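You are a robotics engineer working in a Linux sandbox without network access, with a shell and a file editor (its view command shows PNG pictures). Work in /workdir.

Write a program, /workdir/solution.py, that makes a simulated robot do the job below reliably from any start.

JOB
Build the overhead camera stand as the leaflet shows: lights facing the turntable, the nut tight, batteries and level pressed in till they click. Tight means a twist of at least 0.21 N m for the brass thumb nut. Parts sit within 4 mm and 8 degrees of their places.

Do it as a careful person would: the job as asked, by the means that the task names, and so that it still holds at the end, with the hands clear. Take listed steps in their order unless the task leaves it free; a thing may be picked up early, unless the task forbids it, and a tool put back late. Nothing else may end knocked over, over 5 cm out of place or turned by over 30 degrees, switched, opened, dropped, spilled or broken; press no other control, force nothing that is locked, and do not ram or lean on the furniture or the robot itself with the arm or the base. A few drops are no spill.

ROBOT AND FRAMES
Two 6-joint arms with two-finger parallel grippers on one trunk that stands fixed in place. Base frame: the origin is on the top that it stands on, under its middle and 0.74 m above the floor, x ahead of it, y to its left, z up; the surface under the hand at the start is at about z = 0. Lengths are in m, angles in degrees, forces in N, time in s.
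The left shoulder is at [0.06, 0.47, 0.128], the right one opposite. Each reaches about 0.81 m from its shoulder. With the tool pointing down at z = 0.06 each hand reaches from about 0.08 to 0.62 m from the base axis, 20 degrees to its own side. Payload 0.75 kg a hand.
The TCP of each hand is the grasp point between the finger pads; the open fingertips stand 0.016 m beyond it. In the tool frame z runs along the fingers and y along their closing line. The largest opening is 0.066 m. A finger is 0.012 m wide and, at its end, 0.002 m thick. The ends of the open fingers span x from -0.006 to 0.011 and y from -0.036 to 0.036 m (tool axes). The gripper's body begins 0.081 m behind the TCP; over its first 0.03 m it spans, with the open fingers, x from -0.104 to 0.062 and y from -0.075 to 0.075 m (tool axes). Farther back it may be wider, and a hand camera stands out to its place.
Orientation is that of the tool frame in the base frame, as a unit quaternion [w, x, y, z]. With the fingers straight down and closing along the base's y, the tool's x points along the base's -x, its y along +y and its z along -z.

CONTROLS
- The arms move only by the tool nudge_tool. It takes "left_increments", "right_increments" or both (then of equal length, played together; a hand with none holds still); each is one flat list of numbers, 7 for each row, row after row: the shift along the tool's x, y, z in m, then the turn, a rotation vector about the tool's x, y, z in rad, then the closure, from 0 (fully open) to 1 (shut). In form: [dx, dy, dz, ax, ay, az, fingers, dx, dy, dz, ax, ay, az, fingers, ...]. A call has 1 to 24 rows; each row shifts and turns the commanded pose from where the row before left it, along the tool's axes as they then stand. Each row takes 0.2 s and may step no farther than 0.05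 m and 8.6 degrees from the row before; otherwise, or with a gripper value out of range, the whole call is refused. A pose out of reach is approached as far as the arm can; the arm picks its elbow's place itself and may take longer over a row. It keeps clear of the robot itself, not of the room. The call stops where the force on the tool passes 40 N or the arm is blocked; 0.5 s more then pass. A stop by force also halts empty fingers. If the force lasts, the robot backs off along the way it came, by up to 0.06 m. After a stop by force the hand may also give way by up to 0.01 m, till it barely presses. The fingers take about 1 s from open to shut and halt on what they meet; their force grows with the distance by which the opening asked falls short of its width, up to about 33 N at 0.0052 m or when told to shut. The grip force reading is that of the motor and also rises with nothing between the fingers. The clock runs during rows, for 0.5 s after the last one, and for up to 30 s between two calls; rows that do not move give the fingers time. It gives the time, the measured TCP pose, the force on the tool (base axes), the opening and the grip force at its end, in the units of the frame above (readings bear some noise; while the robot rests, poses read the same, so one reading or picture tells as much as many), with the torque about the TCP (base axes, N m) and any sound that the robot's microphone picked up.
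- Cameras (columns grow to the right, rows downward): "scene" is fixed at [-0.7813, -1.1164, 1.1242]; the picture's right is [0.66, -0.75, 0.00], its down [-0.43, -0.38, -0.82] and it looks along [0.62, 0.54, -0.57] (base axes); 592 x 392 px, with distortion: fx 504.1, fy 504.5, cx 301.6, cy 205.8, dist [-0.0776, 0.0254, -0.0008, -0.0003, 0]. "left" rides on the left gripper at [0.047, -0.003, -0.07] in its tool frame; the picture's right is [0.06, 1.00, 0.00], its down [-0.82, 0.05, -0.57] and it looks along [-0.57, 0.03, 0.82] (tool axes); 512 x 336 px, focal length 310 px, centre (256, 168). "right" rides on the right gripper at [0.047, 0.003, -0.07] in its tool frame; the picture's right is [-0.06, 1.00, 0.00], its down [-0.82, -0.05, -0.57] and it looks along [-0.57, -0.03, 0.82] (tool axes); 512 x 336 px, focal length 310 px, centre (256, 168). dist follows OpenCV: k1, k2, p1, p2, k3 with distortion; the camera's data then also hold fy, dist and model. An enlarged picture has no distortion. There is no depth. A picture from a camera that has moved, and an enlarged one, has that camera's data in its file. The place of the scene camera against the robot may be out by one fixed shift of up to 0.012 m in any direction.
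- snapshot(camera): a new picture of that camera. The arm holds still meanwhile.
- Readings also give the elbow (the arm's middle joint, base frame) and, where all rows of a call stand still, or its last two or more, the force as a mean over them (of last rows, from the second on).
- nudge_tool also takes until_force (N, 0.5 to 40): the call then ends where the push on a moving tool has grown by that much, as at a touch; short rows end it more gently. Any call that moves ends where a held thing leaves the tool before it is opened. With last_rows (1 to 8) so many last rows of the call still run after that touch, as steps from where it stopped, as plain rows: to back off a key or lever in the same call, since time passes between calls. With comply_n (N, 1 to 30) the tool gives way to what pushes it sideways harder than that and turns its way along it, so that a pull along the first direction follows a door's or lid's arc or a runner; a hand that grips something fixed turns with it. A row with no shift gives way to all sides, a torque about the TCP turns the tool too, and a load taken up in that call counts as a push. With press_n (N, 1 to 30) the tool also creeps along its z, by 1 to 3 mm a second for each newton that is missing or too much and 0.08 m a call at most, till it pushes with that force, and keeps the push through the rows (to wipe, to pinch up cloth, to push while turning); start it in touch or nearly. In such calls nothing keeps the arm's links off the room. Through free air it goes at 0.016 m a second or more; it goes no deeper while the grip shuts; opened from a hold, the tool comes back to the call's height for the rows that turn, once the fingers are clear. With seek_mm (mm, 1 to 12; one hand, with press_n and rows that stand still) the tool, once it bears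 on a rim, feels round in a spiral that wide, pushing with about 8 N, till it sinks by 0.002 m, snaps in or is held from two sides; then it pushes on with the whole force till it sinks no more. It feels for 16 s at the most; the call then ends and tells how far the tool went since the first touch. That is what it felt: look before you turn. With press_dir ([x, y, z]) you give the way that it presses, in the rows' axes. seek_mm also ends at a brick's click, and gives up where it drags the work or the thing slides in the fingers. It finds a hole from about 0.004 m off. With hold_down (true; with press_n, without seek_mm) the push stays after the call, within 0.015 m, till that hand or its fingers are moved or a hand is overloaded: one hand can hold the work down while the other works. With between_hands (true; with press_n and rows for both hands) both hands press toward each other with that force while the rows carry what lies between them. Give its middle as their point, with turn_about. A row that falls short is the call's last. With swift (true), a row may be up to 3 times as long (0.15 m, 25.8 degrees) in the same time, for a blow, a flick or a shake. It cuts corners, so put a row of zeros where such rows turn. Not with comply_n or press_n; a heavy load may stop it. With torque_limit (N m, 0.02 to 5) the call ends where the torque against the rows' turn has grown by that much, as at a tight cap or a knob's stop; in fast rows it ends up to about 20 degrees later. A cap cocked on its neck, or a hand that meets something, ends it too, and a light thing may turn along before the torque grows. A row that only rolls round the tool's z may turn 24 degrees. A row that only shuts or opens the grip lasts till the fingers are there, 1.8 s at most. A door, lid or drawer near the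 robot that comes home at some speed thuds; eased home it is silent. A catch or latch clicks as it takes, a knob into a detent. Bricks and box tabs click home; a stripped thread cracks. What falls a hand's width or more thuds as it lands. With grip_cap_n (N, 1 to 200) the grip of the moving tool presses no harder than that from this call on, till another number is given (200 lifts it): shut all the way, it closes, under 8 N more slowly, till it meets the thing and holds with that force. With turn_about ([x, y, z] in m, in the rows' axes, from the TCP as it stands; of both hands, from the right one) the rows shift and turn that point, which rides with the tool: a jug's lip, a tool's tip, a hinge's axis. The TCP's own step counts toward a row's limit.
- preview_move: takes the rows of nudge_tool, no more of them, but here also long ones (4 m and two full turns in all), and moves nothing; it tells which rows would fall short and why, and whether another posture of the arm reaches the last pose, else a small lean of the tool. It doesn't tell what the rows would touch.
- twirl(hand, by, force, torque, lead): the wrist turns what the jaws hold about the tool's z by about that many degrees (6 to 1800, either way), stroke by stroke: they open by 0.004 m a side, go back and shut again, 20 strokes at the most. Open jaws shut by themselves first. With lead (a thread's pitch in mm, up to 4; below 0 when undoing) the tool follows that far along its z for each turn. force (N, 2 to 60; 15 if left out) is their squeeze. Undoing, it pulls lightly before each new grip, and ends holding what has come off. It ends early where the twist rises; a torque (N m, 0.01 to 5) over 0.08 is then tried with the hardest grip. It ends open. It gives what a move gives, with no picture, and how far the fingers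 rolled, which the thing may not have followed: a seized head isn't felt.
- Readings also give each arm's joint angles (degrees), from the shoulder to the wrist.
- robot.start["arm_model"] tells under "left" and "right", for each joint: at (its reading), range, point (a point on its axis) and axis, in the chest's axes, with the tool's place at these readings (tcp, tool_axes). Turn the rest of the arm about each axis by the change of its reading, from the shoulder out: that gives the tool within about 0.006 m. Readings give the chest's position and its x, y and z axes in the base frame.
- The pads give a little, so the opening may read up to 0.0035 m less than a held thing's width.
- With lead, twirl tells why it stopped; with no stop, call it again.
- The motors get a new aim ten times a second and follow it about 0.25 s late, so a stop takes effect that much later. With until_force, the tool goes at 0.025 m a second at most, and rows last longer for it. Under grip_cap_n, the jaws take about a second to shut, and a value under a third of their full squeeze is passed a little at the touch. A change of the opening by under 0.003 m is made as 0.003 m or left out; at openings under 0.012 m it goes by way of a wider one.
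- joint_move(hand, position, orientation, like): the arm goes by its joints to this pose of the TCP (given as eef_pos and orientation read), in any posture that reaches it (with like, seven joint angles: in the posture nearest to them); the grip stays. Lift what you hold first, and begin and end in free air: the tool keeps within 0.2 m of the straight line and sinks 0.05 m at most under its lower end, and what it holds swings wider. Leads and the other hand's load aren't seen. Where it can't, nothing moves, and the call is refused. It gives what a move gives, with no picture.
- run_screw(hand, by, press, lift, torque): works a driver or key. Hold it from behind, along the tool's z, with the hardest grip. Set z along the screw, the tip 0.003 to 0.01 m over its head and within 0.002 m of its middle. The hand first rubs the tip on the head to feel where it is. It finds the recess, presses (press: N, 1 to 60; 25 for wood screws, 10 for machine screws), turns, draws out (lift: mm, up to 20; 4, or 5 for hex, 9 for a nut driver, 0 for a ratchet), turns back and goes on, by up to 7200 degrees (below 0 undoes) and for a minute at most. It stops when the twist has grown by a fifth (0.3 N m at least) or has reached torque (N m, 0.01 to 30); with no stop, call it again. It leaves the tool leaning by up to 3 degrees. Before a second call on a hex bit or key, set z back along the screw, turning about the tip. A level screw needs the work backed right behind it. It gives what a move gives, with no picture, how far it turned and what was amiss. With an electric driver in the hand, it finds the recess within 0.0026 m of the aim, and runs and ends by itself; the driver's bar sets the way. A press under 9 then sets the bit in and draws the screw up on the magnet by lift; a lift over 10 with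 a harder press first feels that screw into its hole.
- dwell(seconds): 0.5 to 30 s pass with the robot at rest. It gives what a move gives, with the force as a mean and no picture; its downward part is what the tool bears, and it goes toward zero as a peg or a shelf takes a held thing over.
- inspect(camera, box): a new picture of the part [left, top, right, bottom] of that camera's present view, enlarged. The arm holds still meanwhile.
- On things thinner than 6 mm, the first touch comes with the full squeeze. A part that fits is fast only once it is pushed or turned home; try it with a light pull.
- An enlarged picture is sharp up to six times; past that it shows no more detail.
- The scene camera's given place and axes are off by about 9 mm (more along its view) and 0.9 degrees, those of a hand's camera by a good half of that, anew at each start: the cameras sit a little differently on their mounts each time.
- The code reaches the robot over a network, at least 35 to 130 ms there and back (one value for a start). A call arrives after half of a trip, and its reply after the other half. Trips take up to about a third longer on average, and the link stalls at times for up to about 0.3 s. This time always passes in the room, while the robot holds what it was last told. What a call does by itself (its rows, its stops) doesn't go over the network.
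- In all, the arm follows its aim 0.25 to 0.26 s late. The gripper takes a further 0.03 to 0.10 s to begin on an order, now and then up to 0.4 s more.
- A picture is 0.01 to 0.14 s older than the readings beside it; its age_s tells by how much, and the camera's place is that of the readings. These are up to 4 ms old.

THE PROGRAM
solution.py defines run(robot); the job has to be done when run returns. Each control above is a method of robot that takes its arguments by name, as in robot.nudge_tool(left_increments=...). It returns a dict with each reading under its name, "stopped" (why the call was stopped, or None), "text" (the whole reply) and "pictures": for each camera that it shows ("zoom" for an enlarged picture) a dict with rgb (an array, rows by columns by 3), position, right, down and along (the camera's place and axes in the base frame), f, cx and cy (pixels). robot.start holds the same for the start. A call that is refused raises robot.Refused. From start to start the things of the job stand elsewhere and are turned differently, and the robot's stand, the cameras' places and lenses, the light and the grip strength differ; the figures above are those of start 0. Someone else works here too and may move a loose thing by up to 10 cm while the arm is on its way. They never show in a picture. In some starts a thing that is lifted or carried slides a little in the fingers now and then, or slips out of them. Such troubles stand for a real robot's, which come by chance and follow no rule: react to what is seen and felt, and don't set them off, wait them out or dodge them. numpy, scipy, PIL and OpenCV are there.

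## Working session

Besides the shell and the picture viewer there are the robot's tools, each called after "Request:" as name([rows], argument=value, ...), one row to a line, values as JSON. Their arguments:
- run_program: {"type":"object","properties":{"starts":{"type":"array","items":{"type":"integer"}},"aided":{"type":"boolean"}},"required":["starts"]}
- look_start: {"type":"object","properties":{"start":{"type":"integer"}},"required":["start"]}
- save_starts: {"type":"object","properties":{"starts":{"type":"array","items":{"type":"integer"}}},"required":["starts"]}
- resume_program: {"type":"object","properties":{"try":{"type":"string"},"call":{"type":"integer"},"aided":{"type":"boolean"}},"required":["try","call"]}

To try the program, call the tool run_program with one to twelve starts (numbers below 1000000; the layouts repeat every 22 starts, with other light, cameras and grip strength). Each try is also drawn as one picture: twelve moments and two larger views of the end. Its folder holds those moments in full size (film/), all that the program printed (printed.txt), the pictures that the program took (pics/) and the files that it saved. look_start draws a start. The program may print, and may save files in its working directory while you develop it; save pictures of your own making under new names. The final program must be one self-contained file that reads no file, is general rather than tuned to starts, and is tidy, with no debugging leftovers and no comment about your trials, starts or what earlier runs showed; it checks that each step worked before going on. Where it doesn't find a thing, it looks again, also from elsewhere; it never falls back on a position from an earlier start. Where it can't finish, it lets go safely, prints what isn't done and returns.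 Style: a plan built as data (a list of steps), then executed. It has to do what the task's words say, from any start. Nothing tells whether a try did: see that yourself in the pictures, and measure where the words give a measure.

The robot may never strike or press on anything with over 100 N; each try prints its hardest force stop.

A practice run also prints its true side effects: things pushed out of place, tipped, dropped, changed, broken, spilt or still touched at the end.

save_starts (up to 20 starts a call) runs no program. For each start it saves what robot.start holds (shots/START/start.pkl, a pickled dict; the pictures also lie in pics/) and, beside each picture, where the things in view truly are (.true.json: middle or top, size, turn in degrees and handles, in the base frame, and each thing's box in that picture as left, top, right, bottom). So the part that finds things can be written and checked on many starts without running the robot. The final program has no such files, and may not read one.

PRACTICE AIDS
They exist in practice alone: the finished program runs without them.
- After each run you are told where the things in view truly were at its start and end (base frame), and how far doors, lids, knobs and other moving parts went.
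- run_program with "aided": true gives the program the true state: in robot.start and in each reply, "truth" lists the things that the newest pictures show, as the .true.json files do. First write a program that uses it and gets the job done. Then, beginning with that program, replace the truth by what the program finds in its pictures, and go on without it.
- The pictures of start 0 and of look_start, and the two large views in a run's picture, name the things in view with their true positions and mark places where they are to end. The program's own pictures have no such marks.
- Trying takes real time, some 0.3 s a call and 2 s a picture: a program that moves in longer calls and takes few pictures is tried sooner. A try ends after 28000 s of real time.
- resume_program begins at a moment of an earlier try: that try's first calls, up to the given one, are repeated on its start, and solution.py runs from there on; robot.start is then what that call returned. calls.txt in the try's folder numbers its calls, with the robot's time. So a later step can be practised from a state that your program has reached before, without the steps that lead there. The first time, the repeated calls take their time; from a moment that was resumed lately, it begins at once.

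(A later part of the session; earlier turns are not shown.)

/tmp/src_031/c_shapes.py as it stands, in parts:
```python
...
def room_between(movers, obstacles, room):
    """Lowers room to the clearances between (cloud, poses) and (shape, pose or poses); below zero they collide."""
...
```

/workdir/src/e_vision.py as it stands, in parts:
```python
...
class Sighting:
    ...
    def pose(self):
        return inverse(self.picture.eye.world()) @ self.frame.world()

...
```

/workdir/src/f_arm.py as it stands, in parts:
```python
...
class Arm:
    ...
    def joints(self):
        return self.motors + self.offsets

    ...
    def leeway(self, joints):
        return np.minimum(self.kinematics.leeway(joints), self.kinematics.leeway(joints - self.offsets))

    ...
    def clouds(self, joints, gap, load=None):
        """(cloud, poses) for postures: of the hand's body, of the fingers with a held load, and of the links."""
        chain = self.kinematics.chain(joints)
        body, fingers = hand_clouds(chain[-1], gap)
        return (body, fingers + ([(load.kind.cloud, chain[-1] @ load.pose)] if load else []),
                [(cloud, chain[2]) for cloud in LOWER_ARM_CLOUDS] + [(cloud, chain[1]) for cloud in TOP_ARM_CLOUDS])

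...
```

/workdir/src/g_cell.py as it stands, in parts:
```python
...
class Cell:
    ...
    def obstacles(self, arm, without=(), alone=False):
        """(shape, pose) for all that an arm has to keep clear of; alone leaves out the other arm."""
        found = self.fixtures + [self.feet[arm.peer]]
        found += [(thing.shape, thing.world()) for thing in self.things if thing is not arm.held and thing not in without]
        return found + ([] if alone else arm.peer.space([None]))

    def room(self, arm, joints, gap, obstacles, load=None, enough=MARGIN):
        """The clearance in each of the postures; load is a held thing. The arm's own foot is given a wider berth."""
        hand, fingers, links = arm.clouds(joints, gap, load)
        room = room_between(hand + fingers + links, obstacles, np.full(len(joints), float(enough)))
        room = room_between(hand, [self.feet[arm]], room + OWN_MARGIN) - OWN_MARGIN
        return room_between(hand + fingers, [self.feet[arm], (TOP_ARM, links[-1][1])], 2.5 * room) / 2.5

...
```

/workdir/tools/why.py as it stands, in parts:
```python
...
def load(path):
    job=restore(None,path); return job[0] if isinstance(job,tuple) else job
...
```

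Request:
run_program(starts=[66,67,68,69,70,71,72,73,74,75], aided=true)

```text
start 66: the program ran to its end; ended at 1933 s after 891 calls; force stops 1, the hardest at 53 N; side effects: none; picture: runs/032_start66/film.png
truly, at the start (base frame, m): stand base middle [0.309, -0.063, 0.031], turned -88.0 degrees; turntable middle [0.075, -0.29, 0.014], turned 117.0 degrees; camera column middle [0.255, 0.37, 0.1], turned -93.0 degrees; camera arm middle [0.369, 0.149, 0.009], turned 93.0 degrees; light post middle [0.2, 0.373, 0.046], turned -93.0 degrees; panel light middle [0.41, 0.428, 0.025], turned -120.0 degrees; daylight diffuser middle [0.278, -0.425, 0.038], turned -66.0 degrees; light post middle [0.309, 0.367, 0.046], turned -93.0 degrees; panel light middle [0.316, 0.243, 0.025], turned -170.0 degrees; daylight diffuser middle [0.318, -0.407, 0.038], turned -66.0 degrees; white bounce card middle [0.358, -0.388, 0.049], turned -66.0 degrees; black bounce card middle [0.398, -0.37, 0.049], turned -66.0 degrees; brass thumb nut middle [0.461, 0.026, 0.008], turned 109.0 degrees; light battery middle [0.298, 0.429, 0.007], turned 47.0 degrees; light battery middle [0.041, 0.144, 0.007], turned 117.0 degrees; post block middle [0.255, 0.37, 0.015], turned -3.0 degrees
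truly, at the end (base frame, m): stand base middle [0.309, -0.063, 0.031], turned -88.0 degrees; turntable middle [0.075, -0.29, 0.014], turned 117.0 degrees; camera column middle [0.256, 0.366, 0.1], turned -95.0 degrees; camera arm middle [0.369, 0.149, 0.009], turned 93.0 degrees; small camera middle [0.487, -0.317, 0.025], turned 124.0 degrees; light post middle [0.276, 0.061, 0.051], turned 2.0 degrees; panel light middle [0.276, 0.071, 0.1], turned 2.0 degrees; daylight diffuser middle [0.287, -0.18, 0.115], turned -177.0 degrees; panel light middle [0.287, -0.199, 0.1], turned -177.0 degrees; daylight diffuser middle [0.278, 0.051, 0.115], turned -178.0 degrees; white bounce card middle [0.36, -0.387, 0.049], turned -66.0 degrees; black bounce card middle [0.401, -0.37, 0.049], turned -66.0 degrees; brass thumb nut middle [0.461, 0.026, 0.008], turned 109.0 degrees; bubble level middle [0.391, -0.266, 0.008], turned -7.0 degrees; light battery middle [0.275, 0.089, 0.113], turned -178.0 degrees; light battery middle [0.288, -0.218, 0.113], turned 3.0 degrees
Trouble: dev drop
Trouble: dev drop
Trouble: dev drop
Trouble: dev drop
Trouble: dev drop
Trouble: dev drop
Trouble: the fingers didn't close on the daylight diffuser
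Trouble: dev drop
Trouble: dev drop
The camera stand is built.

start 67: the program ran to its end; ended at 1919 s after 995 calls; force stops 0; side effects: none; picture: runs/032_start67/film.png
truly, at the start (base frame, m): stand base middle [0.249, -0.118, 0.031], turned -158.0 degrees; turntable middle [0.4, -0.369, 0.014], turned 47.0 degrees; camera column middle [0.352, 0.288, 0.1], turned -88.0 degrees; camera arm middle [0.131, 0.128, 0.009], turned 157.0 degrees; small camera middle [0.474, -0.198, 0.025], turned -92.0 degrees; light post middle [0.297, 0.287, 0.046], turned -88.0 degrees; panel light middle [0.183, 0.306, 0.025], turned -79.0 degrees; daylight diffuser middle [0.29, -0.54, 0.038], turned -87.0 degrees; light post middle [0.407, 0.29, 0.046], turned -88.0 degrees; panel light middle [0.385, 0.157, 0.025], turned -109.0 degrees; daylight diffuser middle [0.334, -0.538, 0.038], turned -87.0 degrees; white bounce card middle [0.378, -0.536, 0.049], turned -87.0 degrees; black bounce card middle [0.422, -0.533, 0.049], turned -87.0 degrees; brass thumb nut middle [0.464, -0.106, 0.008], turned 79.0 degrees; bubble level middle [0.295, -0.38, 0.008], turned -109.0 degrees; light battery middle [0.254, 0.189, 0.007], turned 164.0 degrees
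truly, at the end (base frame, m): stand base middle [0.249, -0.118, 0.031], turned -158.0 degrees; turntable middle [0.239, -0.093, 0.025], turned 64.0 degrees; camera column middle [0.278, -0.19, 0.105], turned 109.0 degrees; camera arm middle [0.131, 0.123, 0.009], turned 156.0 degrees; small camera middle [0.474, -0.198, 0.025], turned -92.0 degrees; light post middle [0.297, 0.288, 0.046], turned -85.0 degrees; panel light middle [0.183, 0.306, 0.025], turned -79.0 degrees; daylight diffuser middle [0.29, -0.541, 0.038], turned -88.0 degrees; light post middle [0.407, 0.297, 0.046], turned -85.0 degrees; panel light middle [0.325, 0.063, 0.025], turned -85.0 degrees; daylight diffuser middle [0.335, -0.539, 0.038], turned -88.0 degrees; white bounce card middle [0.338, -0.142, 0.053], turned 57.0 degrees; black bounce card middle [0.201, -0.193, 0.054], turned 167.0 degrees; brass thumb nut middle [0.278, -0.19, 0.191], turned 8.0 degrees; bubble level middle [0.295, -0.38, 0.008], turned -109.0 degrees; light battery middle [0.254, 0.189, 0.007], turned 164.0 degrees
Trouble: dev drop
Trouble: dev drop
Trouble: dev drop
Trouble: dev drop
Trouble: dev drop
Trouble: no free way for the left arm
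Trouble: no free way for the left arm
Trouble: no free way for the left arm
Trouble: no free way for the left arm
Trouble: no free way for the left arm
Trouble: no free way for the left arm
Trouble: no free way for the left arm
Trouble: no free way for the left arm
FAILURE too many troubles, the last: no free way for the left arm
Trouble: dev drop
The camera stand is built.

start 68: the program ran to its end; ended at 2225 s after 1032 calls; force stops 0; side effects: none; picture: runs/032_start68/film.png
truly, at the start (base frame, m): stand base middle [0.272, -0.015, 0.031], turned -92.0 degrees; turntable middle [0.276, -0.27, 0.014], turned 178.0 degrees; camera column middle [0.361, 0.435, 0.1], turned -95.0 degrees; camera arm middle [0.298, 0.195, 0.009], turned -90.0 degrees; small camera middle [0.422, -0.426, 0.025], turned 78.0 degrees; light post middle [0.307, 0.44, 0.046], turned -95.0 degrees; panel light middle [0.29, 0.322, 0.025], turned 179.0 degrees; daylight diffuser middle [0.224, -0.391, 0.038], turned -87.0 degrees; light post middle [0.416, 0.43, 0.046], turned -95.0 degrees; panel light middle [0.147, 0.246, 0.025], turned -56.0 degrees; daylight diffuser middle [0.268, -0.388, 0.038], turned -87.0 degrees; white bounce card middle [0.312, -0.386, 0.049], turned -87.0 degrees; black bounce card middle [0.355, -0.384, 0.049], turned -87.0 degrees; brass thumb nut middle [0.266, -0.497, 0.008], turned -137.0 degrees; bubble level middle [0.37, -0.255, 0.008], turned -17.0 degrees; light battery middle [0.39, 0.306, 0.007], turned 79.0 degrees
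truly, at the end (base frame, m): stand base middle [0.272, -0.015, 0.031], turned -92.0 degrees; turntable middle [0.276, -0.27, 0.014], turned 177.0 degrees; camera column middle [0.361, 0.435, 0.1], turned -95.0 degrees; camera arm middle [0.298, 0.192, 0.009], turned -91.0 degrees; small camera middle [0.422, -0.426, 0.025], turned 78.0 degrees; panel light middle [0.248, 0.121, 0.1], turned -2.0 degrees; daylight diffuser middle [0.24, -0.13, 0.115], turned 178.0 degrees; light post middle [0.24, -0.141, 0.051], turned -2.0 degrees; panel light middle [0.239, -0.15, 0.1], turned 178.0 degrees; daylight diffuser middle [0.247, 0.101, 0.115], turned -2.0 degrees; white bounce card middle [0.313, -0.387, 0.049], turned -88.0 degrees; black bounce card middle [0.356, -0.384, 0.049], turned -88.0 degrees; brass thumb nut middle [0.266, -0.497, 0.008], turned -137.0 degrees; bubble level middle [0.37, -0.255, 0.008], turned -17.0 degrees; light battery middle [0.249, 0.139, 0.113], turned -2.0 degrees; light battery middle [0.238, -0.168, 0.113], turned 178.0 degrees
Trouble: dev drop
Trouble: no way to take the light post to its place
Trouble: dev drop
Trouble: dev drop
Trouble: dev drop
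Trouble: dev drop
Trouble: dev drop
Trouble: dev drop
Trouble: no way to take the light battery to its place
Trouble: dev drop
The camera stand is built.

start 69: the program ran to its end; ended at 2307 s after 1210 calls; force stops 0; side effects: none; picture: runs/032_start69/film.png
truly, at the start (base frame, m): stand base middle [0.258, -0.057, 0.031], turned 19.0 degrees; turntable middle [0.179, -0.339, 0.014], turned -14.0 degrees; camera column middle [0.278, 0.339, 0.1], turned -95.0 degrees; camera arm middle [0.338, 0.17, 0.009], turned -86.0 degrees; small camera middle [0.311, -0.51, 0.025], turned 61.0 degrees; light post middle [0.223, 0.344, 0.046], turned -95.0 degrees; panel light middle [0.355, 0.427, 0.025], turned -85.0 degrees; daylight diffuser middle [0.307, -0.404, 0.038], turned -92.0 degrees; light post middle [0.333, 0.334, 0.046], turned -95.0 degrees; panel light middle [0.573, 0.234, 0.025], turned 0.0 degrees; daylight diffuser middle [0.351, -0.406, 0.038], turned -92.0 degrees; white bounce card middle [0.395, -0.407, 0.049], turned -92.0 degrees; black bounce card middle [0.439, -0.409, 0.049], turned -92.0 degrees; brass thumb nut middle [0.349, -0.288, 0.008], turned 166.0 degrees; bubble level middle [0.532, -0.307, 0.008], turned 126.0 degrees; light battery middle [0.473, 0.142, 0.007], turned -178.0 degrees
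truly, at the end (base frame, m): stand base middle [0.258, -0.057, 0.031], turned 19.0 degrees; turntable middle [0.266, -0.083, 0.025], turned 67.0 degrees; camera column middle [0.233, 0.015, 0.105], turned -71.0 degrees; camera arm middle [0.251, -0.04, 0.179], turned 18.0 degrees; small camera middle [0.266, -0.086, 0.185], turned -162.0 degrees; light post middle [0.223, 0.344, 0.046], turned -95.0 degrees; panel light middle [0.355, 0.427, 0.025], turned -85.0 degrees; daylight diffuser middle [0.307, -0.405, 0.038], turned -93.0 degrees; light post middle [0.332, 0.334, 0.046], turned -95.0 degrees; panel light middle [0.573, 0.234, 0.025], turned 0.0 degrees; daylight diffuser middle [0.351, -0.407, 0.038], turned -92.0 degrees; white bounce card middle [0.173, -0.031, 0.054], turned -126.0 degrees; black bounce card middle [0.309, 0.02, 0.054], turned -16.0 degrees; brass thumb nut middle [0.233, 0.013, 0.192], turned 88.0 degrees; bubble level middle [0.249, -0.034, 0.191], turned 139.0 degrees; light battery middle [0.091, 0.24, 0.007], turned 58.0 degrees
Trouble: dev drop
Trouble: dev drop
Trouble: no way to take the white bounce card to its place
Trouble: dev drop
Trouble: dev drop
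Trouble: dev drop
Trouble: dev drop
Trouble: no way to take the brass thumb nut to its place
Trouble: dev drop
Trouble: dev drop
The camera stand is built.

start 70: the program ran to its end; ended at 2099 s after 909 calls; force stops 0; side effects: none; picture: runs/032_start70/film.png
truly, at the start (base frame, m): stand base middle [0.318, 0.18, 0.031], turned -90.0 degrees; turntable middle [0.196, -0.046, 0.014], turned -177.0 degrees; camera column middle [0.225, 0.619, 0.1], turned -91.0 degrees; camera arm middle [0.306, 0.412, 0.009], turned -99.0 degrees; small camera middle [0.477, 0.078, 0.025], turned -170.0 degrees; light post middle [0.17, 0.62, 0.046], turned -91.0 degrees; panel light middle [0.403, 0.601, 0.025], turned -22.0 degrees; daylight diffuser middle [0.265, -0.231, 0.038], turned -79.0 degrees; light post middle [0.28, 0.618, 0.046], turned -91.0 degrees; panel light middle [0.417, 0.505, 0.025], turned 166.0 degrees; daylight diffuser middle [0.309, -0.223, 0.038], turned -79.0 degrees; white bounce card middle [0.352, -0.214, 0.049], turned -79.0 degrees; black bounce card middle [0.395, -0.206, 0.049], turned -79.0 degrees; brass thumb nut middle [0.537, -0.078, 0.008], turned -84.0 degrees; bubble level middle [0.5, -0.199, 0.008], turned -41.0 degrees; light battery middle [0.211, 0.514, 0.007], turned -177.0 degrees
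truly, at the end (base frame, m): stand base middle [0.318, 0.18, 0.031], turned -90.0 degrees; turntable middle [0.196, -0.046, 0.014], turned -177.0 degrees; camera column middle [0.224, 0.619, 0.1], turned -91.0 degrees; camera arm middle [0.306, 0.412, 0.009], turned -99.0 degrees; small camera middle [0.477, 0.078, 0.025], turned -170.0 degrees; light post middle [0.17, 0.62, 0.046], turned -91.0 degrees; panel light middle [0.412, 0.615, 0.025], turned -19.0 degrees; daylight diffuser middle [0.289, 0.064, 0.115], turned 0.0 degrees; light post middle [0.29, 0.054, 0.051], turned 180.0 degrees; panel light middle [0.29, 0.045, 0.1], turned 180.0 degrees; daylight diffuser middle [0.311, -0.223, 0.038], turned -79.0 degrees; white bounce card middle [0.354, -0.214, 0.049], turned -79.0 degrees; black bounce card middle [0.397, -0.206, 0.049], turned -79.0 degrees; brass thumb nut middle [0.537, -0.078, 0.008], turned -84.0 degrees; bubble level middle [0.5, -0.199, 0.008], turned -41.0 degrees; light battery middle [0.211, 0.514, 0.007], turned -177.0 degrees
Trouble: dev drop
FAILURE the light post is nowhere to be seen
Trouble: dev drop
Trouble: no way to take the light post to its place
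Trouble: no way to take the light post to its place
Trouble: no way to take the light post to its place
Trouble: no way to take the light post to its place
Trouble: no way to take the light post to its place
Trouble: no way to take the light post to its place
Trouble: no way to take the light post to its place
Trouble: dev drop
Trouble: dev drop
Trouble: dev drop
Trouble: the left arm was stopped (out of reach)
The camera stand is built.

start 71: the program ran to its end; ended at 1301 s after 566 calls; force stops 0; side effects: rig post block tipped; picture: runs/032_start71/film.png
truly, at the start (base frame, m): stand base middle [0.333, 0.038, 0.031], turned 87.0 degrees; turntable middle [0.216, -0.233, 0.014], turned -100.0 degrees; camera column middle [0.397, 0.475, 0.1], turned -79.0 degrees; camera arm middle [-0.01, 0.159, 0.009], turned 154.0 degrees; small camera middle [0.102, -0.213, 0.025], turned -70.0 degrees; light post middle [0.343, 0.465, 0.046], turned -79.0 degrees; panel light middle [0.156, -0.038, 0.025], turned -127.0 degrees; daylight diffuser middle [0.255, -0.364, 0.038], turned -102.0 degrees; light post middle [0.451, 0.485, 0.046], turned -79.0 degrees; panel light middle [0.473, 0.373, 0.025], turned -130.0 degrees; daylight diffuser middle [0.298, -0.373, 0.038], turned -102.0 degrees; white bounce card middle [0.341, -0.382, 0.049], turned -102.0 degrees; black bounce card middle [0.384, -0.391, 0.049], turned -102.0 degrees; brass thumb nut middle [0.376, -0.204, 0.008], turned 90.0 degrees; bubble level middle [0.503, -0.254, 0.008], turned -133.0 degrees; light battery middle [0.125, 0.074, 0.007], turned -41.0 degrees
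truly, at the end (base frame, m): stand base middle [0.333, 0.038, 0.031], turned 87.0 degrees; turntable middle [0.36, 0.037, 0.025], turned 103.0 degrees; camera column middle [0.264, 0.288, 0.019], turned 99.0 degrees; camera arm middle [-0.01, 0.159, 0.009], turned 154.0 degrees; small camera middle [0.102, -0.213, 0.025], turned -70.0 degrees; light post middle [0.217, 0.317, 0.017], turned 104.0 degrees; panel light middle [0.156, -0.038, 0.025], turned -127.0 degrees; daylight diffuser middle [0.252, -0.364, 0.038], turned -102.0 degrees; light post middle [0.321, 0.347, 0.023], turned 100.0 degrees; panel light middle [0.473, 0.373, 0.025], turned -130.0 degrees; daylight diffuser middle [0.295, -0.373, 0.038], turned -102.0 degrees; white bounce card middle [0.276, -0.03, 0.054], turned 122.0 degrees; black bounce card middle [0.287, 0.11, 0.053], turned -128.0 degrees; bubble level middle [0.503, -0.254, 0.008], turned -133.0 degrees; light battery middle [0.125, 0.074, 0.007], turned -41.0 degrees; light battery middle [0.164, 0.177, 0.007], turned 116.0 degrees
Trouble: dev drop
Trouble: dev drop
Trouble: dev drop
Trouble: the right arm was stopped (stopped in row 9 (right hand): the held thing left the tool; the commanded pose is now the measured one)
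Trouble: dev drop
FAILURE the post block is nowhere to be seen
The camera stand is built.

start 72: the program ran to its end; ended at 2688 s after 1187 calls; force stops 0; side effects: none; picture: runs/032_start72/film.png
truly, at the start (base frame, m): stand base middle [0.312, -0.019, 0.031], turned -90.0 degrees; turntable middle [0.134, -0.255, 0.014], turned 105.0 degrees; camera column middle [0.261, 0.434, 0.1], turned -101.0 degrees; camera arm middle [0.091, 0.234, 0.009], turned 154.0 degrees; small camera middle [0.469, -0.005, 0.025], turned -158.0 degrees; light post middle [0.207, 0.445, 0.046], turned -101.0 degrees; panel light middle [0.229, 0.254, 0.025], turned -39.0 degrees; daylight diffuser middle [0.303, -0.427, 0.038], turned -78.0 degrees; light post middle [0.315, 0.423, 0.046], turned -101.0 degrees; panel light middle [0.47, 0.321, 0.025], turned -150.0 degrees; daylight diffuser middle [0.346, -0.418, 0.038], turned -78.0 degrees; white bounce card middle [0.389, -0.409, 0.049], turned -78.0 degrees; black bounce card middle [0.433, -0.399, 0.049], turned -78.0 degrees; brass thumb nut middle [0.169, -0.068, 0.008], turned 126.0 degrees; bubble level middle [0.238, -0.248, 0.008], turned -8.0 degrees; light battery middle [0.43, 0.211, 0.007], turned -10.0 degrees
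truly, at the end (base frame, m): stand base middle [0.312, -0.019, 0.031], turned -90.0 degrees; turntable middle [0.134, -0.255, 0.014], turned 105.0 degrees; camera column middle [0.26, 0.434, 0.1], turned -101.0 degrees; camera arm middle [0.091, 0.234, 0.009], turned 154.0 degrees; small camera middle [0.469, -0.005, 0.025], turned -158.0 degrees; light post middle [0.284, 0.107, 0.051], turned 90.0 degrees; panel light middle [0.285, -0.154, 0.1], turned -180.0 degrees; daylight diffuser middle [0.284, -0.135, 0.115], turned 0.0 degrees; panel light middle [0.284, 0.116, 0.1], turned 0.0 degrees; daylight diffuser middle [0.284, 0.097, 0.115], turned -180.0 degrees; white bounce card middle [0.393, -0.41, 0.049], turned -76.0 degrees; black bounce card middle [0.435, -0.399, 0.049], turned -76.0 degrees; brass thumb nut middle [0.169, -0.068, 0.008], turned 126.0 degrees; bubble level middle [0.238, -0.248, 0.008], turned -8.0 degrees; light battery middle [0.284, -0.173, 0.113], turned 0.0 degrees; light battery middle [0.284, 0.135, 0.113], turned -180.0 degrees
Trouble: dev drop
Trouble: the light post is not where it was
Trouble: dev drop
Trouble: no way to take the light post to its place
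Trouble: dev drop
Trouble: dev drop
Trouble: dev drop
Trouble: dev drop
Trouble: dev drop
Trouble: dev drop
The camera stand is built.

start 73: the program ran to its end; ended at 2204 s after 1208 calls; force stops 1, the hardest at 59 N; side effects: none; picture: runs/032_start73/film.png
truly, at the start (base frame, m): stand base middle [0.339, 0.047, 0.031], turned -77.0 degrees; turntable middle [0.271, -0.226, 0.014], turned -86.0 degrees; camera column middle [0.257, 0.477, 0.1], turned -93.0 degrees; camera arm middle [0.214, 0.299, 0.009], turned -89.0 degrees; small camera middle [0.408, -0.22, 0.025], turned -19.0 degrees; light post middle [0.202, 0.48, 0.046], turned -93.0 degrees; panel light middle [0.332, 0.587, 0.025], turned -94.0 degrees; daylight diffuser middle [0.21, -0.376, 0.038], turned -78.0 degrees; light post middle [0.312, 0.474, 0.046], turned -93.0 degrees; panel light middle [0.457, 0.298, 0.025], turned -109.0 degrees; daylight diffuser middle [0.253, -0.367, 0.038], turned -78.0 degrees; white bounce card middle [0.296, -0.358, 0.049], turned -78.0 degrees; black bounce card middle [0.339, -0.348, 0.049], turned -78.0 degrees; brass thumb nut middle [0.1, -0.272, 0.008], turned 157.0 degrees; bubble level middle [0.405, -0.301, 0.008], turned -1.0 degrees; light battery middle [0.516, 0.448, 0.007], turned -168.0 degrees
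truly, at the end (base frame, m): stand base middle [0.339, 0.047, 0.031], turned -77.0 degrees; turntable middle [0.312, 0.041, 0.025], turned 111.0 degrees; camera column middle [0.413, 0.065, 0.105], turned -77.0 degrees; camera arm middle [0.356, 0.054, 0.179], turned -78.0 degrees; small camera middle [0.309, 0.044, 0.185], turned 103.0 degrees; light post middle [0.201, 0.48, 0.046], turned -93.0 degrees; panel light middle [0.332, 0.587, 0.025], turned -94.0 degrees; daylight diffuser middle [0.211, -0.376, 0.038], turned -78.0 degrees; light post middle [0.311, 0.474, 0.046], turned -93.0 degrees; panel light middle [0.457, 0.298, 0.025], turned -109.0 degrees; daylight diffuser middle [0.254, -0.367, 0.038], turned -78.0 degrees; white bounce card middle [0.373, 0.129, 0.054], turned 138.0 degrees; black bounce card middle [0.406, -0.011, 0.054], turned -112.0 degrees; brass thumb nut middle [0.411, 0.066, 0.192], turned -40.0 degrees; bubble level middle [0.362, 0.055, 0.191], turned -154.0 degrees; light battery middle [0.516, 0.448, 0.007], turned -168.0 degrees
Trouble: dev drop
Trouble: dev drop
Trouble: dev drop
Trouble: dev drop
Trouble: the left arm was stopped (stopped in row 19 (left hand): the force on the tool passed its limit at 59 N (the readings are from after the stop); the commanded pose is now the measured one)
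Trouble: dev drop
Trouble: dev drop
Trouble: dev drop
Trouble: dev drop
The camera stand is built.

start 74: the program ran to its end; ended at 2348 s after 1136 calls; force stops 0; side effects: none; picture: runs/032_start74/film.png
truly, at the start (base frame, m): stand base middle [0.301, 0.082, 0.031], turned -90.0 degrees; turntable middle [0.184, -0.179, 0.014], turned -121.0 degrees; camera column middle [0.325, 0.53, 0.1], turned -80.0 degrees; camera arm middle [0.173, 0.291, 0.009], turned -90.0 degrees; small camera middle [0.451, -0.115, 0.025], turned -108.0 degrees; light post middle [0.271, 0.521, 0.046], turned -80.0 degrees; panel light middle [0.469, 0.254, 0.025], turned 177.0 degrees; daylight diffuser middle [0.332, -0.354, 0.038], turned -69.0 degrees; light post middle [0.38, 0.54, 0.046], turned -80.0 degrees; panel light middle [0.353, 0.392, 0.025], turned 145.0 degrees; daylight diffuser middle [0.374, -0.339, 0.038], turned -69.0 degrees; white bounce card middle [0.415, -0.323, 0.049], turned -69.0 degrees; black bounce card middle [0.456, -0.307, 0.049], turned -69.0 degrees; brass thumb nut middle [0.163, 0.184, 0.008], turned 129.0 degrees; bubble level middle [0.443, 0.016, 0.008], turned -21.0 degrees; light battery middle [0.51, 0.403, 0.007], turned -124.0 degrees
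truly, at the end (base frame, m): stand base middle [0.307, 0.041, 0.031], turned -89.0 degrees; turntable middle [0.184, -0.179, 0.014], turned -121.0 degrees; camera column middle [0.325, 0.53, 0.1], turned -80.0 degrees; camera arm middle [0.173, 0.296, 0.009], turned -85.0 degrees; small camera middle [0.451, -0.115, 0.025], turned -108.0 degrees; light post middle [0.282, -0.086, 0.051], turned 1.0 degrees; panel light middle [0.282, -0.095, 0.1], turned -179.0 degrees; daylight diffuser middle [0.281, -0.076, 0.115], turned -179.0 degrees; light post middle [0.278, 0.166, 0.051], turned 91.0 degrees; panel light middle [0.278, 0.176, 0.1], turned 1.0 degrees; daylight diffuser middle [0.277, 0.156, 0.115], turned 1.0 degrees; white bounce card middle [0.416, -0.323, 0.049], turned -70.0 degrees; black bounce card middle [0.457, -0.308, 0.049], turned -70.0 degrees; brass thumb nut middle [0.163, 0.184, 0.008], turned 129.0 degrees; bubble level middle [0.443, 0.016, 0.008], turned -21.0 degrees; light battery middle [0.277, 0.194, 0.113], turned -179.0 degrees
Trouble: dev drop
Trouble: the left arm was stopped (stopped in row 10 (left hand): the force on the tool changed by as much as was asked; the commanded pose now lies on the row's line, as far along as the tool got)
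Trouble: the stand base is not where it was
Trouble: the left arm was stopped (stopped in row 11 (left hand): the force on the tool changed by as much as was asked; the commanded pose now lies on the row's line, as far along as the tool got)
Trouble: the left arm was stopped (stopped in row 10 (left hand): the force on the tool changed by as much as was asked; the commanded pose now lies on the row's line, as far along as the tool got)
Trouble: dev drop
Trouble: dev drop
Trouble: dev drop
Trouble: dev drop
Trouble: no free way for the right arm
Trouble: dev drop
Trouble: dev drop
Trouble: dev drop
The camera stand is built.

start 75: the program ran to its end; ended at 2403 s after 1283 calls; force stops 0; side effects: none; picture: runs/032_start75/film.png
truly, at the start (base frame, m): stand base middle [0.303, -0.025, 0.031], turned -84.0 degrees; turntable middle [0.175, -0.295, 0.014], turned -73.0 degrees; camera column middle [0.337, 0.416, 0.1], turned -98.0 degrees; camera arm middle [0.339, 0.229, 0.009], turned -91.0 degrees; small camera middle [0.462, -0.143, 0.025], turned -82.0 degrees; light post middle [0.283, 0.424, 0.046], turned -98.0 degrees; panel light middle [0.537, 0.253, 0.025], turned -109.0 degrees; daylight diffuser middle [0.198, -0.434, 0.038], turned -91.0 degrees; light post middle [0.391, 0.408, 0.046], turned -98.0 degrees; panel light middle [0.508, 0.361, 0.025], turned 99.0 degrees; daylight diffuser middle [0.242, -0.434, 0.038], turned -91.0 degrees; white bounce card middle [0.286, -0.435, 0.049], turned -91.0 degrees; black bounce card middle [0.33, -0.435, 0.049], turned -91.0 degrees; brass thumb nut middle [0.121, -0.061, 0.008], turned -50.0 degrees; bubble level middle [0.415, -0.39, 0.008], turned -54.0 degrees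; light battery middle [0.148, 0.315, 0.007], turned -71.0 degrees
truly, at the end (base frame, m): stand base middle [0.303, -0.025, 0.031], turned -84.0 degrees; turntable middle [0.276, -0.028, 0.025], turned 66.0 degrees; camera column middle [0.379, -0.016, 0.105], turned -174.0 degrees; camera arm middle [0.321, -0.022, 0.179], turned -84.0 degrees; small camera middle [0.274, -0.028, 0.185], turned -84.0 degrees; light post middle [0.281, 0.424, 0.046], turned -98.0 degrees; panel light middle [0.537, 0.253, 0.025], turned -109.0 degrees; daylight diffuser middle [0.197, -0.434, 0.038], turned -90.0 degrees; light post middle [0.389, 0.408, 0.046], turned -98.0 degrees; panel light middle [0.508, 0.361, 0.025], turned 99.0 degrees; daylight diffuser middle [0.241, -0.434, 0.038], turned -90.0 degrees; white bounce card middle [0.35, 0.055, 0.053], turned 131.0 degrees; black bounce card middle [0.363, -0.091, 0.054], turned -119.0 degrees; brass thumb nut middle [0.377, -0.017, 0.192], turned -77.0 degrees; bubble level middle [0.328, -0.022, 0.191], turned -165.0 degrees; light battery middle [0.11, 0.148, 0.007], turned -149.0 degrees
Trouble: dev drop
Trouble: dev drop
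Trouble: dev drop
Trouble: the left arm was stopped (stopped in row 4 (left hand): the held thing left the tool; the commanded pose is now the measured one)
Trouble: dev drop
Trouble: dev drop
Trouble: dev drop
Trouble: dev drop
The camera stand is built.
```

```bash
cd /workdir; python3 tools/sm.py 032 | cut -c1-420
```

```text
== 66 
 left post: l>seat DROP@way[120] L1 L2 F(z6 90/90 e7,0,0) l>seat ok 
 right post: l>seat DROP@lift[91] L3 L4 F(z36 90/90 e6,1,0) re:light L5 L6 F(z25 0/0 e8,1,0) l>air r>seat ok 
 left light: l>seat DROP@way[107] L7 L8 F(z28 90/90 e8,2,-0) l>air r>seat ok 
 right light: l>table DROP@way[100] L9 L10 F(z28 90/90 e7,-0,-0) l>air r>seat ok 
 left diffuser: r>seat DROP@lift[85] L11 L12 F(z42 119/61 e11,2,0) r>seat ok 
 right diffuser: r>seat DROP@way[170] L13 L14 F(z2 90/90 e11,0,0) r>seat STOP53 T<fingers didn't close on daylight diffuser put_in bring> L15 L16 F(z2 90/90 e12,2,0) r>seat ok 
 left battery: l>seat DROP@way[178] L17 L18 F(z7 90/90 e3,1,0) l>seat push snap ok 
 right battery: l>table DROP@lift[53] L19 L20 F(z7 90/90 e7,-1,0) l>table r>seat push snap ok END real 3206 cpu 534
   TRUE lpost -0,-1,0/2 rpost 1,1,0/2 lligh -4,-1,0/6 rligh 4,1,0/6 ldiff -6,0,3/6 rdiff 7,1,3/6 lbatt -5,-1,-2/174 rbatt 6,1,-2/5
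== 67 
 turntable: r>seat DROP@lift[56] L1 L2 F(z14 0/0 e-2,-2,0) r>seat ok 
 white card: r>seat DROP@lift[94] L3 L4 F(z29 90/90 e-2,-2,0) re:card re:level r>air l>seat ok 
 black card: r>seat DROP@way[107] L5 L6 F(z2 90/90 e-4,-2,0) re:camera r>air l>air r>seat ok 
 column: l>seat DROP@way[166] L7 L8 F(z11 90/90 e-3,1,-1) re:light L9 L10 F(z25 0/0 e-2,-1,0) re:base r>seat ok 
 arm: r>seat DROP@lift[48] L11 L12 F(z9 0/0 e-2,-0,0) r>seat T<no free way for left arm take travel> r>seat T<no free way for left arm take travel> L13 L14 F(z9 0/0 e-2,-1,-0) r>seat T<no free way for left arm take travel> r>seat T<no free way for left arm take travel> r>seat T<no free way for left arm take travel> r>seat T<no free way for left arm take travel> L15 L16 F(z9 0/0 e-2,-0,-0) r>seat T<no free way for lef
 nut: r>seat DROP@lift[52] L17 L18 F(z8 0/0 e-2,0,0) r>seat ok END real 3357 cpu 501
   TRUE turn -0,1,0/0 wcard -2,3,-0/6 bcard 1,-1,0/180 colu 0,0,0/0 nut 0,0,-2/0
== 68 
 left post: l>seat DROP@way[143] L1 L2 F(z5 91/90 e4,-4,1) T<no way to take light post to its place bring best> SHOVE L3 L4 F(z6 90/90 e4,-3,0) l>air r>seat ok 
 right post: l>seat DROP@way[157] L5 L6 F(z18 90/90 e3,-2,1) re:battery l>seat ok 
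 left light: l>seat DROP@way[131] L7 L8 F(z28 90/90 e4,-3,0) re:column re:base l>air r>seat ok 
 right light: l>seat DROP@lift[70] L9 L10 F(z25 0/0 e4,-2,-0) re:base l>seat ok 
 left diffuser: r>seat DROP@way[157] L11 L12 F(z20 103/77 e1,-2,0) r>air l>seat ok 
 right diffuser: r>seat DROP@lift[84] L13 L14 F(z39 180/1 e-1,-1,-0) re:card r>seat ok 
 left battery: l>table DROP@lift[51] L15 L16 F(z7 90/90 e4,-3,0) l>seat push snap ok 
 right battery: T<no way to take light battery to its place bring best> SHOVE L17 L18 F(z7 90/6 e-351,-119,106) l>table r>seat DROP@way[257] L19 L20 F(z7 90/6 e188,-130,106) r>seat push snap ok END real 3560 cpu 584
   TRUE lpost -0,-1,0/178 rpost 2,-0,0/2 lligh -4,-1,0/6 rligh 5,-1,0/6 ldiff -6,-2,3/6 rdiff 7,-0,3/6 lbatt -5,-1,-2/6
== 69 
 turntable: r>seat DROP@way[96] L1 L2 F(z14 0/0 e-9,-3,0) r>seat ok 
 white card: r>seat DROP@way[115] L3 L4 F(z12 90/90 e-9,-4,0) re:nut T<no way to take white bounce card to its place bring best> SHOVE L5 L6 F(z2 90/90 e-9,-3,0) r>air l>seat ok 
 black card: r>seat DROP@way[131] L7 L8 F(z2 90/90 e-9,-3,0) r>air l>seat ok 
 column: l>seat DROP@way[219] L9 L10 F(z10 90/90 e-8,-4,-0) l>seat ok 
 arm: l>seat DROP@lift[54] L11 L12 F(z9 0/0 e-7,-4,0) l>seat ok 
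 nut: r>seat DROP@way[147] L13 L14 F(z18 180/180 e-8,-4,1) re:arm T<no way to take brass thumb nut to its place bring best> SHOVE L15 L16 F(z18 180/180 e-9,-3,1) r>air l>seat ok 
 camera: r>seat DROP@way[268] L17 L18 F(z25 60/60 e-8,-4,0) r>seat ok 
 level: r>seat DROP@way[106] L19- L20 L21 F(z8 180/180 e-12,-4,0) r>air l>seat push snap ok END real 3882 cpu 574
   TRUE turn -1,0,0/0 wcard 0,-0,0/0 bcard 1,4,0/174 colu -0,-1,0/1 arm -1,-2,-2/1 nut -1,-3,-0/1 came -2,-3,-2/1 leve -1,-3,-2/1
== 70 L1 L2 F(z8 0/0 e2,-2,-0) 
 left post: l>seat DROP@lift[89] L3- L4 L5- L6- L7- L8- L9- L10- L11- L12- L13- L14- L15- L16- L17- L18- L19- L20 L21- L22- L23- L24- L25- FAILURE the light post is nowhere to be seen 
 right post: l>seat DROP@way[115] L26 L27 F(z6 90/90 e7,-1,0) re:arm T<no way to take light post to its place bring best> SHOVE L28 L29 F(z6 90/90 e6,-1,0) T<no way to take light post to its place bring best> SHOVE L30 L31 F(z6 90/90 e5,-0,-0) T<no way to take light post to its place bring best> SHOVE L32 L33 F(z6 90/90 e6,-1,0) T<no way to take light post to its place bring best> SHOVE L34 L35 F(z6 90/90 e6,-2,0) re
 right light: l>seat DROP@way[84] L42 L43 F(z25 0/0 e6,-2,0) l>seat ok 
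 right diffuser: r>seat DROP@way[127] L44- L45 L46 F(z2 90/90 e2,-0,0) r>air l>seat ok 
 right battery: l>air DROP@lift[51] L47 L48 F(z7 90/90 e167,214,0) l>table T<left arm was stopped (out of reach) close_in run_in> l>table l>seat push snap ok END real 3297 cpu 621
   TRUE rpost 1,-1,0/178 rligh 4,-1,0/6 rdiff 7,-2,3/174
== 71 
 turntable: r>seat DROP@lift[58] L1 L2 F(z14 0/0 e3,2,0) r>seat ok 
 white card: r>seat DROP@way[105] L3 L4 F(z30 90/90 e4,2,0) r>seat ok 
 black card: r>seat DROP@way[134] L5 L6 F(z2 90/90 e3,5,0) r>air SLIP T<right arm was stopped held thing left tool take glide> L7 L8 F(z2 90/90 e3,5,0) r>air l>seat ok 
 column: l>seat DROP@lift[142] L9- L10- L11- L12- L13- L14- L15- L16- L17- L18- L19- L20 L21 F(z19 97/98 e-4,2,0) re:post FAILURE the post block is nowhere to be seen END real 2327 cpu 424
   TRUE turn 0,0,0/0 wcard 1,1,0/180 bcard -2,-3,-0/6
== 72 
 left post: l>seat DROP@way[128] L1 L2 F(z6 90/90 e7,-2,0) l>seat T<light post is not where it was bring take> re:post L3 L4 F(z6 90/90 e7,-1,0) l>seat ok 
 right post: l>seat DROP@lift[92] L5 L6- L7 L8- L9- L10- L11- L12- L13- L14- L15- L16- L17- L18- L19- L20- L21- L22 L23- L24- L25- L26- L27- L28 L29 F(z7 90/0 e-247,35,44) T<no way to take light post to its place bring best> SHOVE L30 L31- L32- L33- L34- L35- L36- L37- L38 L39 F(z46 0/0 e6,-1,0) re:diffuser l>seat ok 
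 left light: l>seat DROP@lift[70] L40 L41 F(z25 0/0 e6,-2,-0) l>seat ok 
 right light: l>seat DROP@way[179] L42 L43 F(z28 90/90 e6,-1,0) l>air r>seat ok 
 left diffuser: r>air DROP@way[104] L44 L45 F(z24 90/90 e4,-1,0) r>air l>seat ok 
 right diffuser: r>seat DROP@lift[85] L46 L47 F(z28 90/90 e4,-1,1) r>air l>air r>seat ok 
 left battery: l>seat DROP@way[75] L48 L49 F(z7 90/90 e231,-31,0) l>seat push snap ok 
 right battery: l>table DROP@lift[51] L50 L51 F(z7 90/90 e7,-3,0) l>table r>seat push snap ok END real 4205 cpu 744
   TRUE lpost -1,-0,0/2 rpost 1,0,0/2 lligh -4,-0,0/6 rligh 4,0,0/6 ldiff -7,-0,3/174 rdiff 7,-1,3/6 rbatt 6,-1,-2/6
== 73 
 turntable: r>seat DROP@way[65] L1 L2 F(z20 9/9 e-0,1,-0) r>seat ok 
 white card: r>air DROP@lift[93] L3 L4 F(z2 90/90 e0,1,0) r>air l>seat ok 
 black card: r>seat DROP@way[110] L5 L6 F(z30 90/90 e-1,2,0) r>seat ok 
 column: l>seat DROP@lift[143] L7- STOP59 T<left arm was stopped force on tool passed its limit at 59 N  observe travel_alone> L8 L9 F(z100 12/12 e-3,1,0) l>seat ok 
 arm: l>seat DROP@way[123] L10 L11 F(z9 0/0 e-3,1,0) l>seat ok 
 nut: r>seat DROP@way[124] L12 L13 F(z8 180/179 e-2,0,1) r>air l>seat ok 
 camera: r>seat DROP@lift[71] L14 L15 F(z25 0/0 e-0,2,0) r>seat ok 
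 level: r>seat DROP@lift[57] L16 L17 F(z9 90/91 e1,3,0) r>seat push snap ok END real 3641 cpu 474
   TRUE turn -0,-0,0/0 wcard -0,-1,0/180 bcard -0,-0,0/180 colu -1,-1,0/1 arm -3,-2,-2/1 nut -2,-3,-0/1 came -4,-2,-2/1 leve -3,-3,-2/1
== 74 
 left post: l>seat DROP@way[125] L1 L2 F(z6 90/90 e4,-2,0) l>table l>seat T<left arm was stopped force on tool changed by as much as was close_in run_in> l>seat T<stand base is not where it was line_up look> re:base F(z31 0/0 e2,-0,0) L3 L4 F(z5 90/90 e3,-0,1) l>table l>seat T<left arm was stopped force on tool changed by as much as was close_in run_in> l>seat T<left arm was stopped force on tool changed by as much a
 right post: l>seat DROP@way[173] L5 L6 F(z6 90/90 e5,-3,0) l>seat ok 
 left light: l>seat DROP@way[115] L7 L8 F(z28 90/90 e3,-3,-0) re:arm l>air r>seat ok 
 right light: l>seat DROP@lift[69] L9 L10 F(z25 0/0 e2,-2,0) l>seat ok 
 left diffuser: r>air DROP@way[253] L11 L12 F(z9 95/95 e-1,-1,1) r>seat T<no free way for right arm enter travel> ok 
 right diffuser: r>seat DROP@way[141] L13 L14 F(z2 90/90 e1,-1,0) r>seat ok 
 left battery: l>seat DROP@way[172] L15 L16 F(z15 90/90 e3,-1,0) l>table l>seat push snap ok 
 right battery: l>air DROP@way[149] L17 L18 F(z7 90/6 e-168,-62,106) l>air r>seat push snap ok END real 3732 cpu 582
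   TRUE lpost -0,1,0/178 rpost 2,0,0/2 lligh -4,1,0/6 rligh 4,0,0/6 ldiff -6,-0,3/174 rdiff 7,-1,3/174 lbatt -5,0,-2/6
== 75 
 turntable: r>seat DROP@lift[60] L1 L2 F(z14 0/0 e-2,-2,0) r>seat ok 
 white card: r>seat DROP@lift[95] L3- L4- L5- L6- L7- L8- L9- L10- L11 L12 F(z48 111/69 e-4,-2,1) r>seat ok 
 black card: r>seat DROP@way[112] L13 L14 F(z30 90/90 e0,-3,0) r>seat ok 
 column: l>seat SLIP T<left arm was stopped held thing left tool enter travel> L15 L16 F(z99 0/0 e4,-4,1) l>seat ok 
 arm: l>table DROP@way[186] L17 L18 F(z20 8/8 e1,-2,-1) r>seat ok 
 nut: r>seat DROP@way[245] L19 L20 F(z20 180/180 e2,-2,-1) l>air r>seat ok 
 camera: r>seat DROP@lift[73] L21 L22 F(z25 0/0 e0,-4,0) r>seat ok 
 level: r>seat DROP@way[91] L23- L24 L25 F(z9 90/91 e-0,-4,0) r>table r>seat push snap ok END real 3945 cpu 547
   TRUE turn 0,0,0/0 wcard -3,3,-0/6 bcard -0,0,0/180 colu -1,-1,0/1 arm -1,-2,-2/1 nut -0,-3,-0/1 came -0,-2,-2/1 leve -0,-2,-2/1
```

```bash
cd /workdir; export OMP_NUM_THREADS=1; cat tools/why.py | head -40; ls runs/032_start67/cp_*; grep -n -A14 "DEVDROP camera arm" runs/032_start67/log.txt | cut -c1-260
```

```text
"""why.py CP..: what the Route thinks at a checkpoint, with a top view"""
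import sys; sys.path.insert(0,'/workdir/tools')
from truthcell import *
import time
def topview(cell,mark=None):
    im=np.full((560,800,3),255,np.uint8); px=lambda p:np.c_[400-p[:,1]*.55,470-p[:,0]*.55].astype(np.int32)
    x0,x1,y0,y1=cell.table; cv2.polylines(im,[px(np.array([[x0,y0],[x0,y1],[x1,y1],[x1,y0]]))],True,(0,0,0))
    for shape,pose,col in [(t.shape,t.world(),(255,0,0) if t is mark else (0,0,255)) for t in cell.things]+[(s,p,(0,150,0)) for s,p in list(cell.feet.values())+cell.fixtures[-1:]]:
        for u,v in px(carry(pose,shape.edges.point)):
            if 0<=u<800 and 0<=v<560: im[v,u]=col
    return im
def load(path):
    job=restore(None,path); return job[0] if isinstance(job,tuple) else job
if __name__=='__main__':
    ims=[]
    for path in sys.argv[1:]:
        job=load(path); cell=job.cell; step=job.undone()[0] if len(job.undone())<17 else None
        import core
        cands=[s for s in job.undone() if s.title in job.parts]; step=cands[-1] if cands else job.undone()[0]
        th=job.part_for(step); seat=job.seat_of(step).world(); cell.shunned=[]
        t=time.time(); r=Route(cell,th,seat,step.mouth+30,False); st=Stations(r,th.world()[None],cell.lift_for(th)); a=np.isfinite(st.cost[0]).sum((1,2)); f=r.first_costs()
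        print(path.split('runs/')[-1],step.title,'at',th.middle().round(),'lean %.0f'%lean(th.world()),'lift',cell.lift_for(th),'reach',a,'free',np.isfinite(f).sum((1,2)),'seat',np.isfinite(r.seat.cost[0]).sum((1,2)),end=' ')
        try: m=r.best(); print('->',m.arm.hand,m.to,'%.1fs'%(time.time()-t))
        except Trouble as e: print('NO WAY','%.1fs'%(time.time()-t))
        ims.append(topview(cell,th))
    sheet(ims,'why.png',3,[p.split('runs/')[-1] for p in sys.argv[1:]],0.8)
def limits(path):
    job=load(path); cell=job.cell; cands=[s for s in job.undone() if s.title in job.parts]; step=cands[-1] if cands else job.undone()[0]
    th=job.part_for(step); r=Route(cell,th,job.seat_of(step).world(),step.mouth+30,False); lift=cell.lift_for(th); st=Stations(r,th.world()[None],lift)
    print('==',path,step.title)
    for arm,cost in zip(cell.arms,st.cost[0]):
        fine=np.nonzero(np.isfinite(cost))
        if not len(fine[0]): continue
        names=['table','front','rwall','lwall','mast','peerfoot']+[t.name for t in cell.things if t is not th]+['self','own']
        obs=cell.obstacles(arm,[th],alone=True); R=[]
        for up,back,width,there in((0,0,0,1),(0,25,0,1),(0,50,66,0),(lift/2,0,0,0),(lift,0,0,0)):
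            hands=shift(z=up)@st.hands(0)[fine]@shift(z=-back); gaps=opening(np.maximum(th.kind.widths[fine[1]],width)); J=arm.kinematics.solve(hands)
            own=cell.room(arm,J,gaps,[],enough=12)
            R.append([room_between(sum(arm.clouds(J,gaps),[]),[o],np.full(len(J),12.)) for o in obs+([(th.shape,th.world())] if there else [(th.shape,NOWHERE)])]+[own])
        R=np.array(R); worst=R.min((0,1))
runs/032_start67/cp_arm_507.pkl
runs/032_start67/cp_arm_542.pkl
runs/032_start67/cp_arm_555.pkl
runs/032_start67/cp_arm_568.pkl
runs/032_start67/cp_black_card_268.pkl
runs/032_start67/cp_black_card_308.pkl
runs/032_start67/cp_column_401.pkl
runs/032_start67/cp_column_459.pkl
runs/032_start67/cp_mend_158.pkl
runs/032_start67/cp_mend_286.pkl
runs/032_start67/cp_mend_421.pkl
runs/032_start67/cp_mend_528.pkl
runs/032_start67/cp_mend_542.pkl
runs/032_start67/cp_mend_555.pkl
runs/032_start67/cp_mend_568.pkl
runs/032_start67/cp_mend_591.pkl
runs/032_start67/cp_mend_81.pkl
runs/032_start67/cp_nut_572.pkl
runs/032_start67/cp_nut_604.pkl
runs/032_start67/cp_turntable_67.pkl
runs/032_start67/cp_turntable_94.pkl
runs/032_start67/cp_white_card_140.pkl
runs/032_start67/cp_white_card_183.pkl
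283:  DEVDROP camera arm lift [136. 128.  48.] call 526
284-  TROUBLE dev drop < work carry_out put_in bring
285-== checkpoint mend_528 call 528 t 1114.6
286-  find camera arm [136. 129.  52.] call 528
287-   see 61 4.9s base 0.66/792 d[-0.0, 0.4, -0.1, 0.0, -0.0, -0.2] block 0.96/622 d[0.4, 0.5, 0.0, 0.2, 0.0, 0.8] post 0.86/188 d[0.3, -0.2, 0.3, -0.1, -0.1, 0.3] turntable 0.96/254 d[0.6, 0.7, -0.2, 1.1, -0.7, 0.0] light 0.82/509 d[1.4, -1.6, 0.0, 0.1, -0.1
288-   locate 11 camera arm [135. 130.   9.] True
289-   see 62 3.6s base 0.71/692 d[0.2, 0.7, 0.0, 0.0, -0.0, -0.0] block 0.95/499 d[-0.0, -1.1, 0.0, 0.1, -0.1, -0.0] post 0.79/131 d[-0.1, 0.4, -0.1, 0.2, 0.7, -0.7] turntable 0.96/202 d[-0.4, -1.0, 0.6, -0.1, 0.3, -0.0] light 0.89/1043 d[0.3, -0.2, 0.1, -0.1
290-   locate 12 camera arm [132. 123.   9.] True
291-  FOUND [133. 123.   9.] lean 0 true [-2.  -0.4  0. ] tilt 0 yaw 156.0 call 542
292-== checkpoint arm_542 call 542 t 1152.2
293-## arm real 2096 cpu 338 mem 299
294-  take camera arm right to seat tilt 15 pad [-0. 63.  8.] call 542
295-  TROUBLE no free way for the left arm < work carry_out put_in bring take travel travel_alone
296-== checkpoint mend_542 call 542 t 1152.2
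297-== checkpoint arm_542 call 542 t 1152.2
```

```bash
cd /workdir; export OMP_NUM_THREADS=1; cat > /tmp/nw.py <<'E'
import sys; sys.path.insert(0,'/workdir/tools')
from why import *
job=load(sys.argv[1]); cell=job.cell
for arm in cell.arms:
    print(arm.hand,arm.joints().round(),'tcp',arm.frame.pose[:3,3].round(),'gap',arm.gap,'held',arm.held and arm.held.name,'leeway',arm.leeway(arm.joints()))
    names=['table','front','rwall','lwall','mast','peerfoot']+[t.name for t in cell.things if t is not arm.held]+['pf1','pf2','phand','plower','ptop']
    for lab,J in(('now',arm.joints()),('parked',PARKED)):
        R=[room_between(sum(arm.clouds(J[None],arm.gap,arm.held),[]),[o],np.full(1,60.))[0] for o in cell.obstacles(arm)]
        print('  ',lab,[(n,round(r)) for n,r in zip(names,R) if r<60],'own',cell.room(arm,J[None],arm.gap,[],arm.held,60))
    for slope in(1,.25): print('  way',slope,cell.way(arm,PARKED,slope))
E
python3 /tmp/nw.py runs/032_start67/cp_mend_542.pkl; grep -n "no free way" runs/03*/log.txt | cut -c1-200
```

```text
left [ 127.   20.  104.  -48.   91. -128.] tcp [-24. 117. 115.] gap 65.9 held None leeway 17.132012697626934
   now [('mast', 35)] own [57.49]
   parked [] own [60.]
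  way 1 None
  way 0.25 None
right [70. 41. 39. 23. 99. 21.] tcp [164.  60. 182.] gap 65.9 held None leeway 8.311474338389743
   now [] own [60.]
   parked [] own [60.]
  way 1 [[  6. -30. 100.   0.  80.   0.]]
  way 0.25 [[  6. -30. 100.   0.  80.   0.]]
runs/031_start45/log.txt:134:  TROUBLE no free way for the left arm < work carry_out put_in bring take travel travel_alone
runs/031_start45/log.txt:139:  TROUBLE no free way for the left arm < work carry_out put_in bring take travel travel_alone
runs/032_start67/log.txt:295:  TROUBLE no free way for the left arm < work carry_out put_in bring take travel travel_alone
runs/032_start67/log.txt:300:  TROUBLE no free way for the left arm < work carry_out put_in bring take travel travel_alone
runs/032_start67/log.txt:311:  TROUBLE no free way for the left arm < work carry_out put_in bring take travel travel_alone
runs/032_start67/log.txt:316:  TROUBLE no free way for the left arm < work carry_out put_in bring take travel travel_alone
runs/032_start67/log.txt:321:  TROUBLE no free way for the left arm < work carry_out put_in bring take travel travel_alone
runs/032_start67/log.txt:326:  TROUBLE no free way for the left arm < work carry_out put_in bring take travel travel_alone
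runs/032_start67/log.txt:337:  TROUBLE no free way for the left arm < work carry_out put_in bring take travel travel_alone
runs/032_start67/log.txt:342:  FAILURE too many troubles, the last: no free way for the left arm
runs/032_start74/log.txt:404:  TROUBLE no free way for the right arm < work carry_out put_in enter travel travel_alone
```

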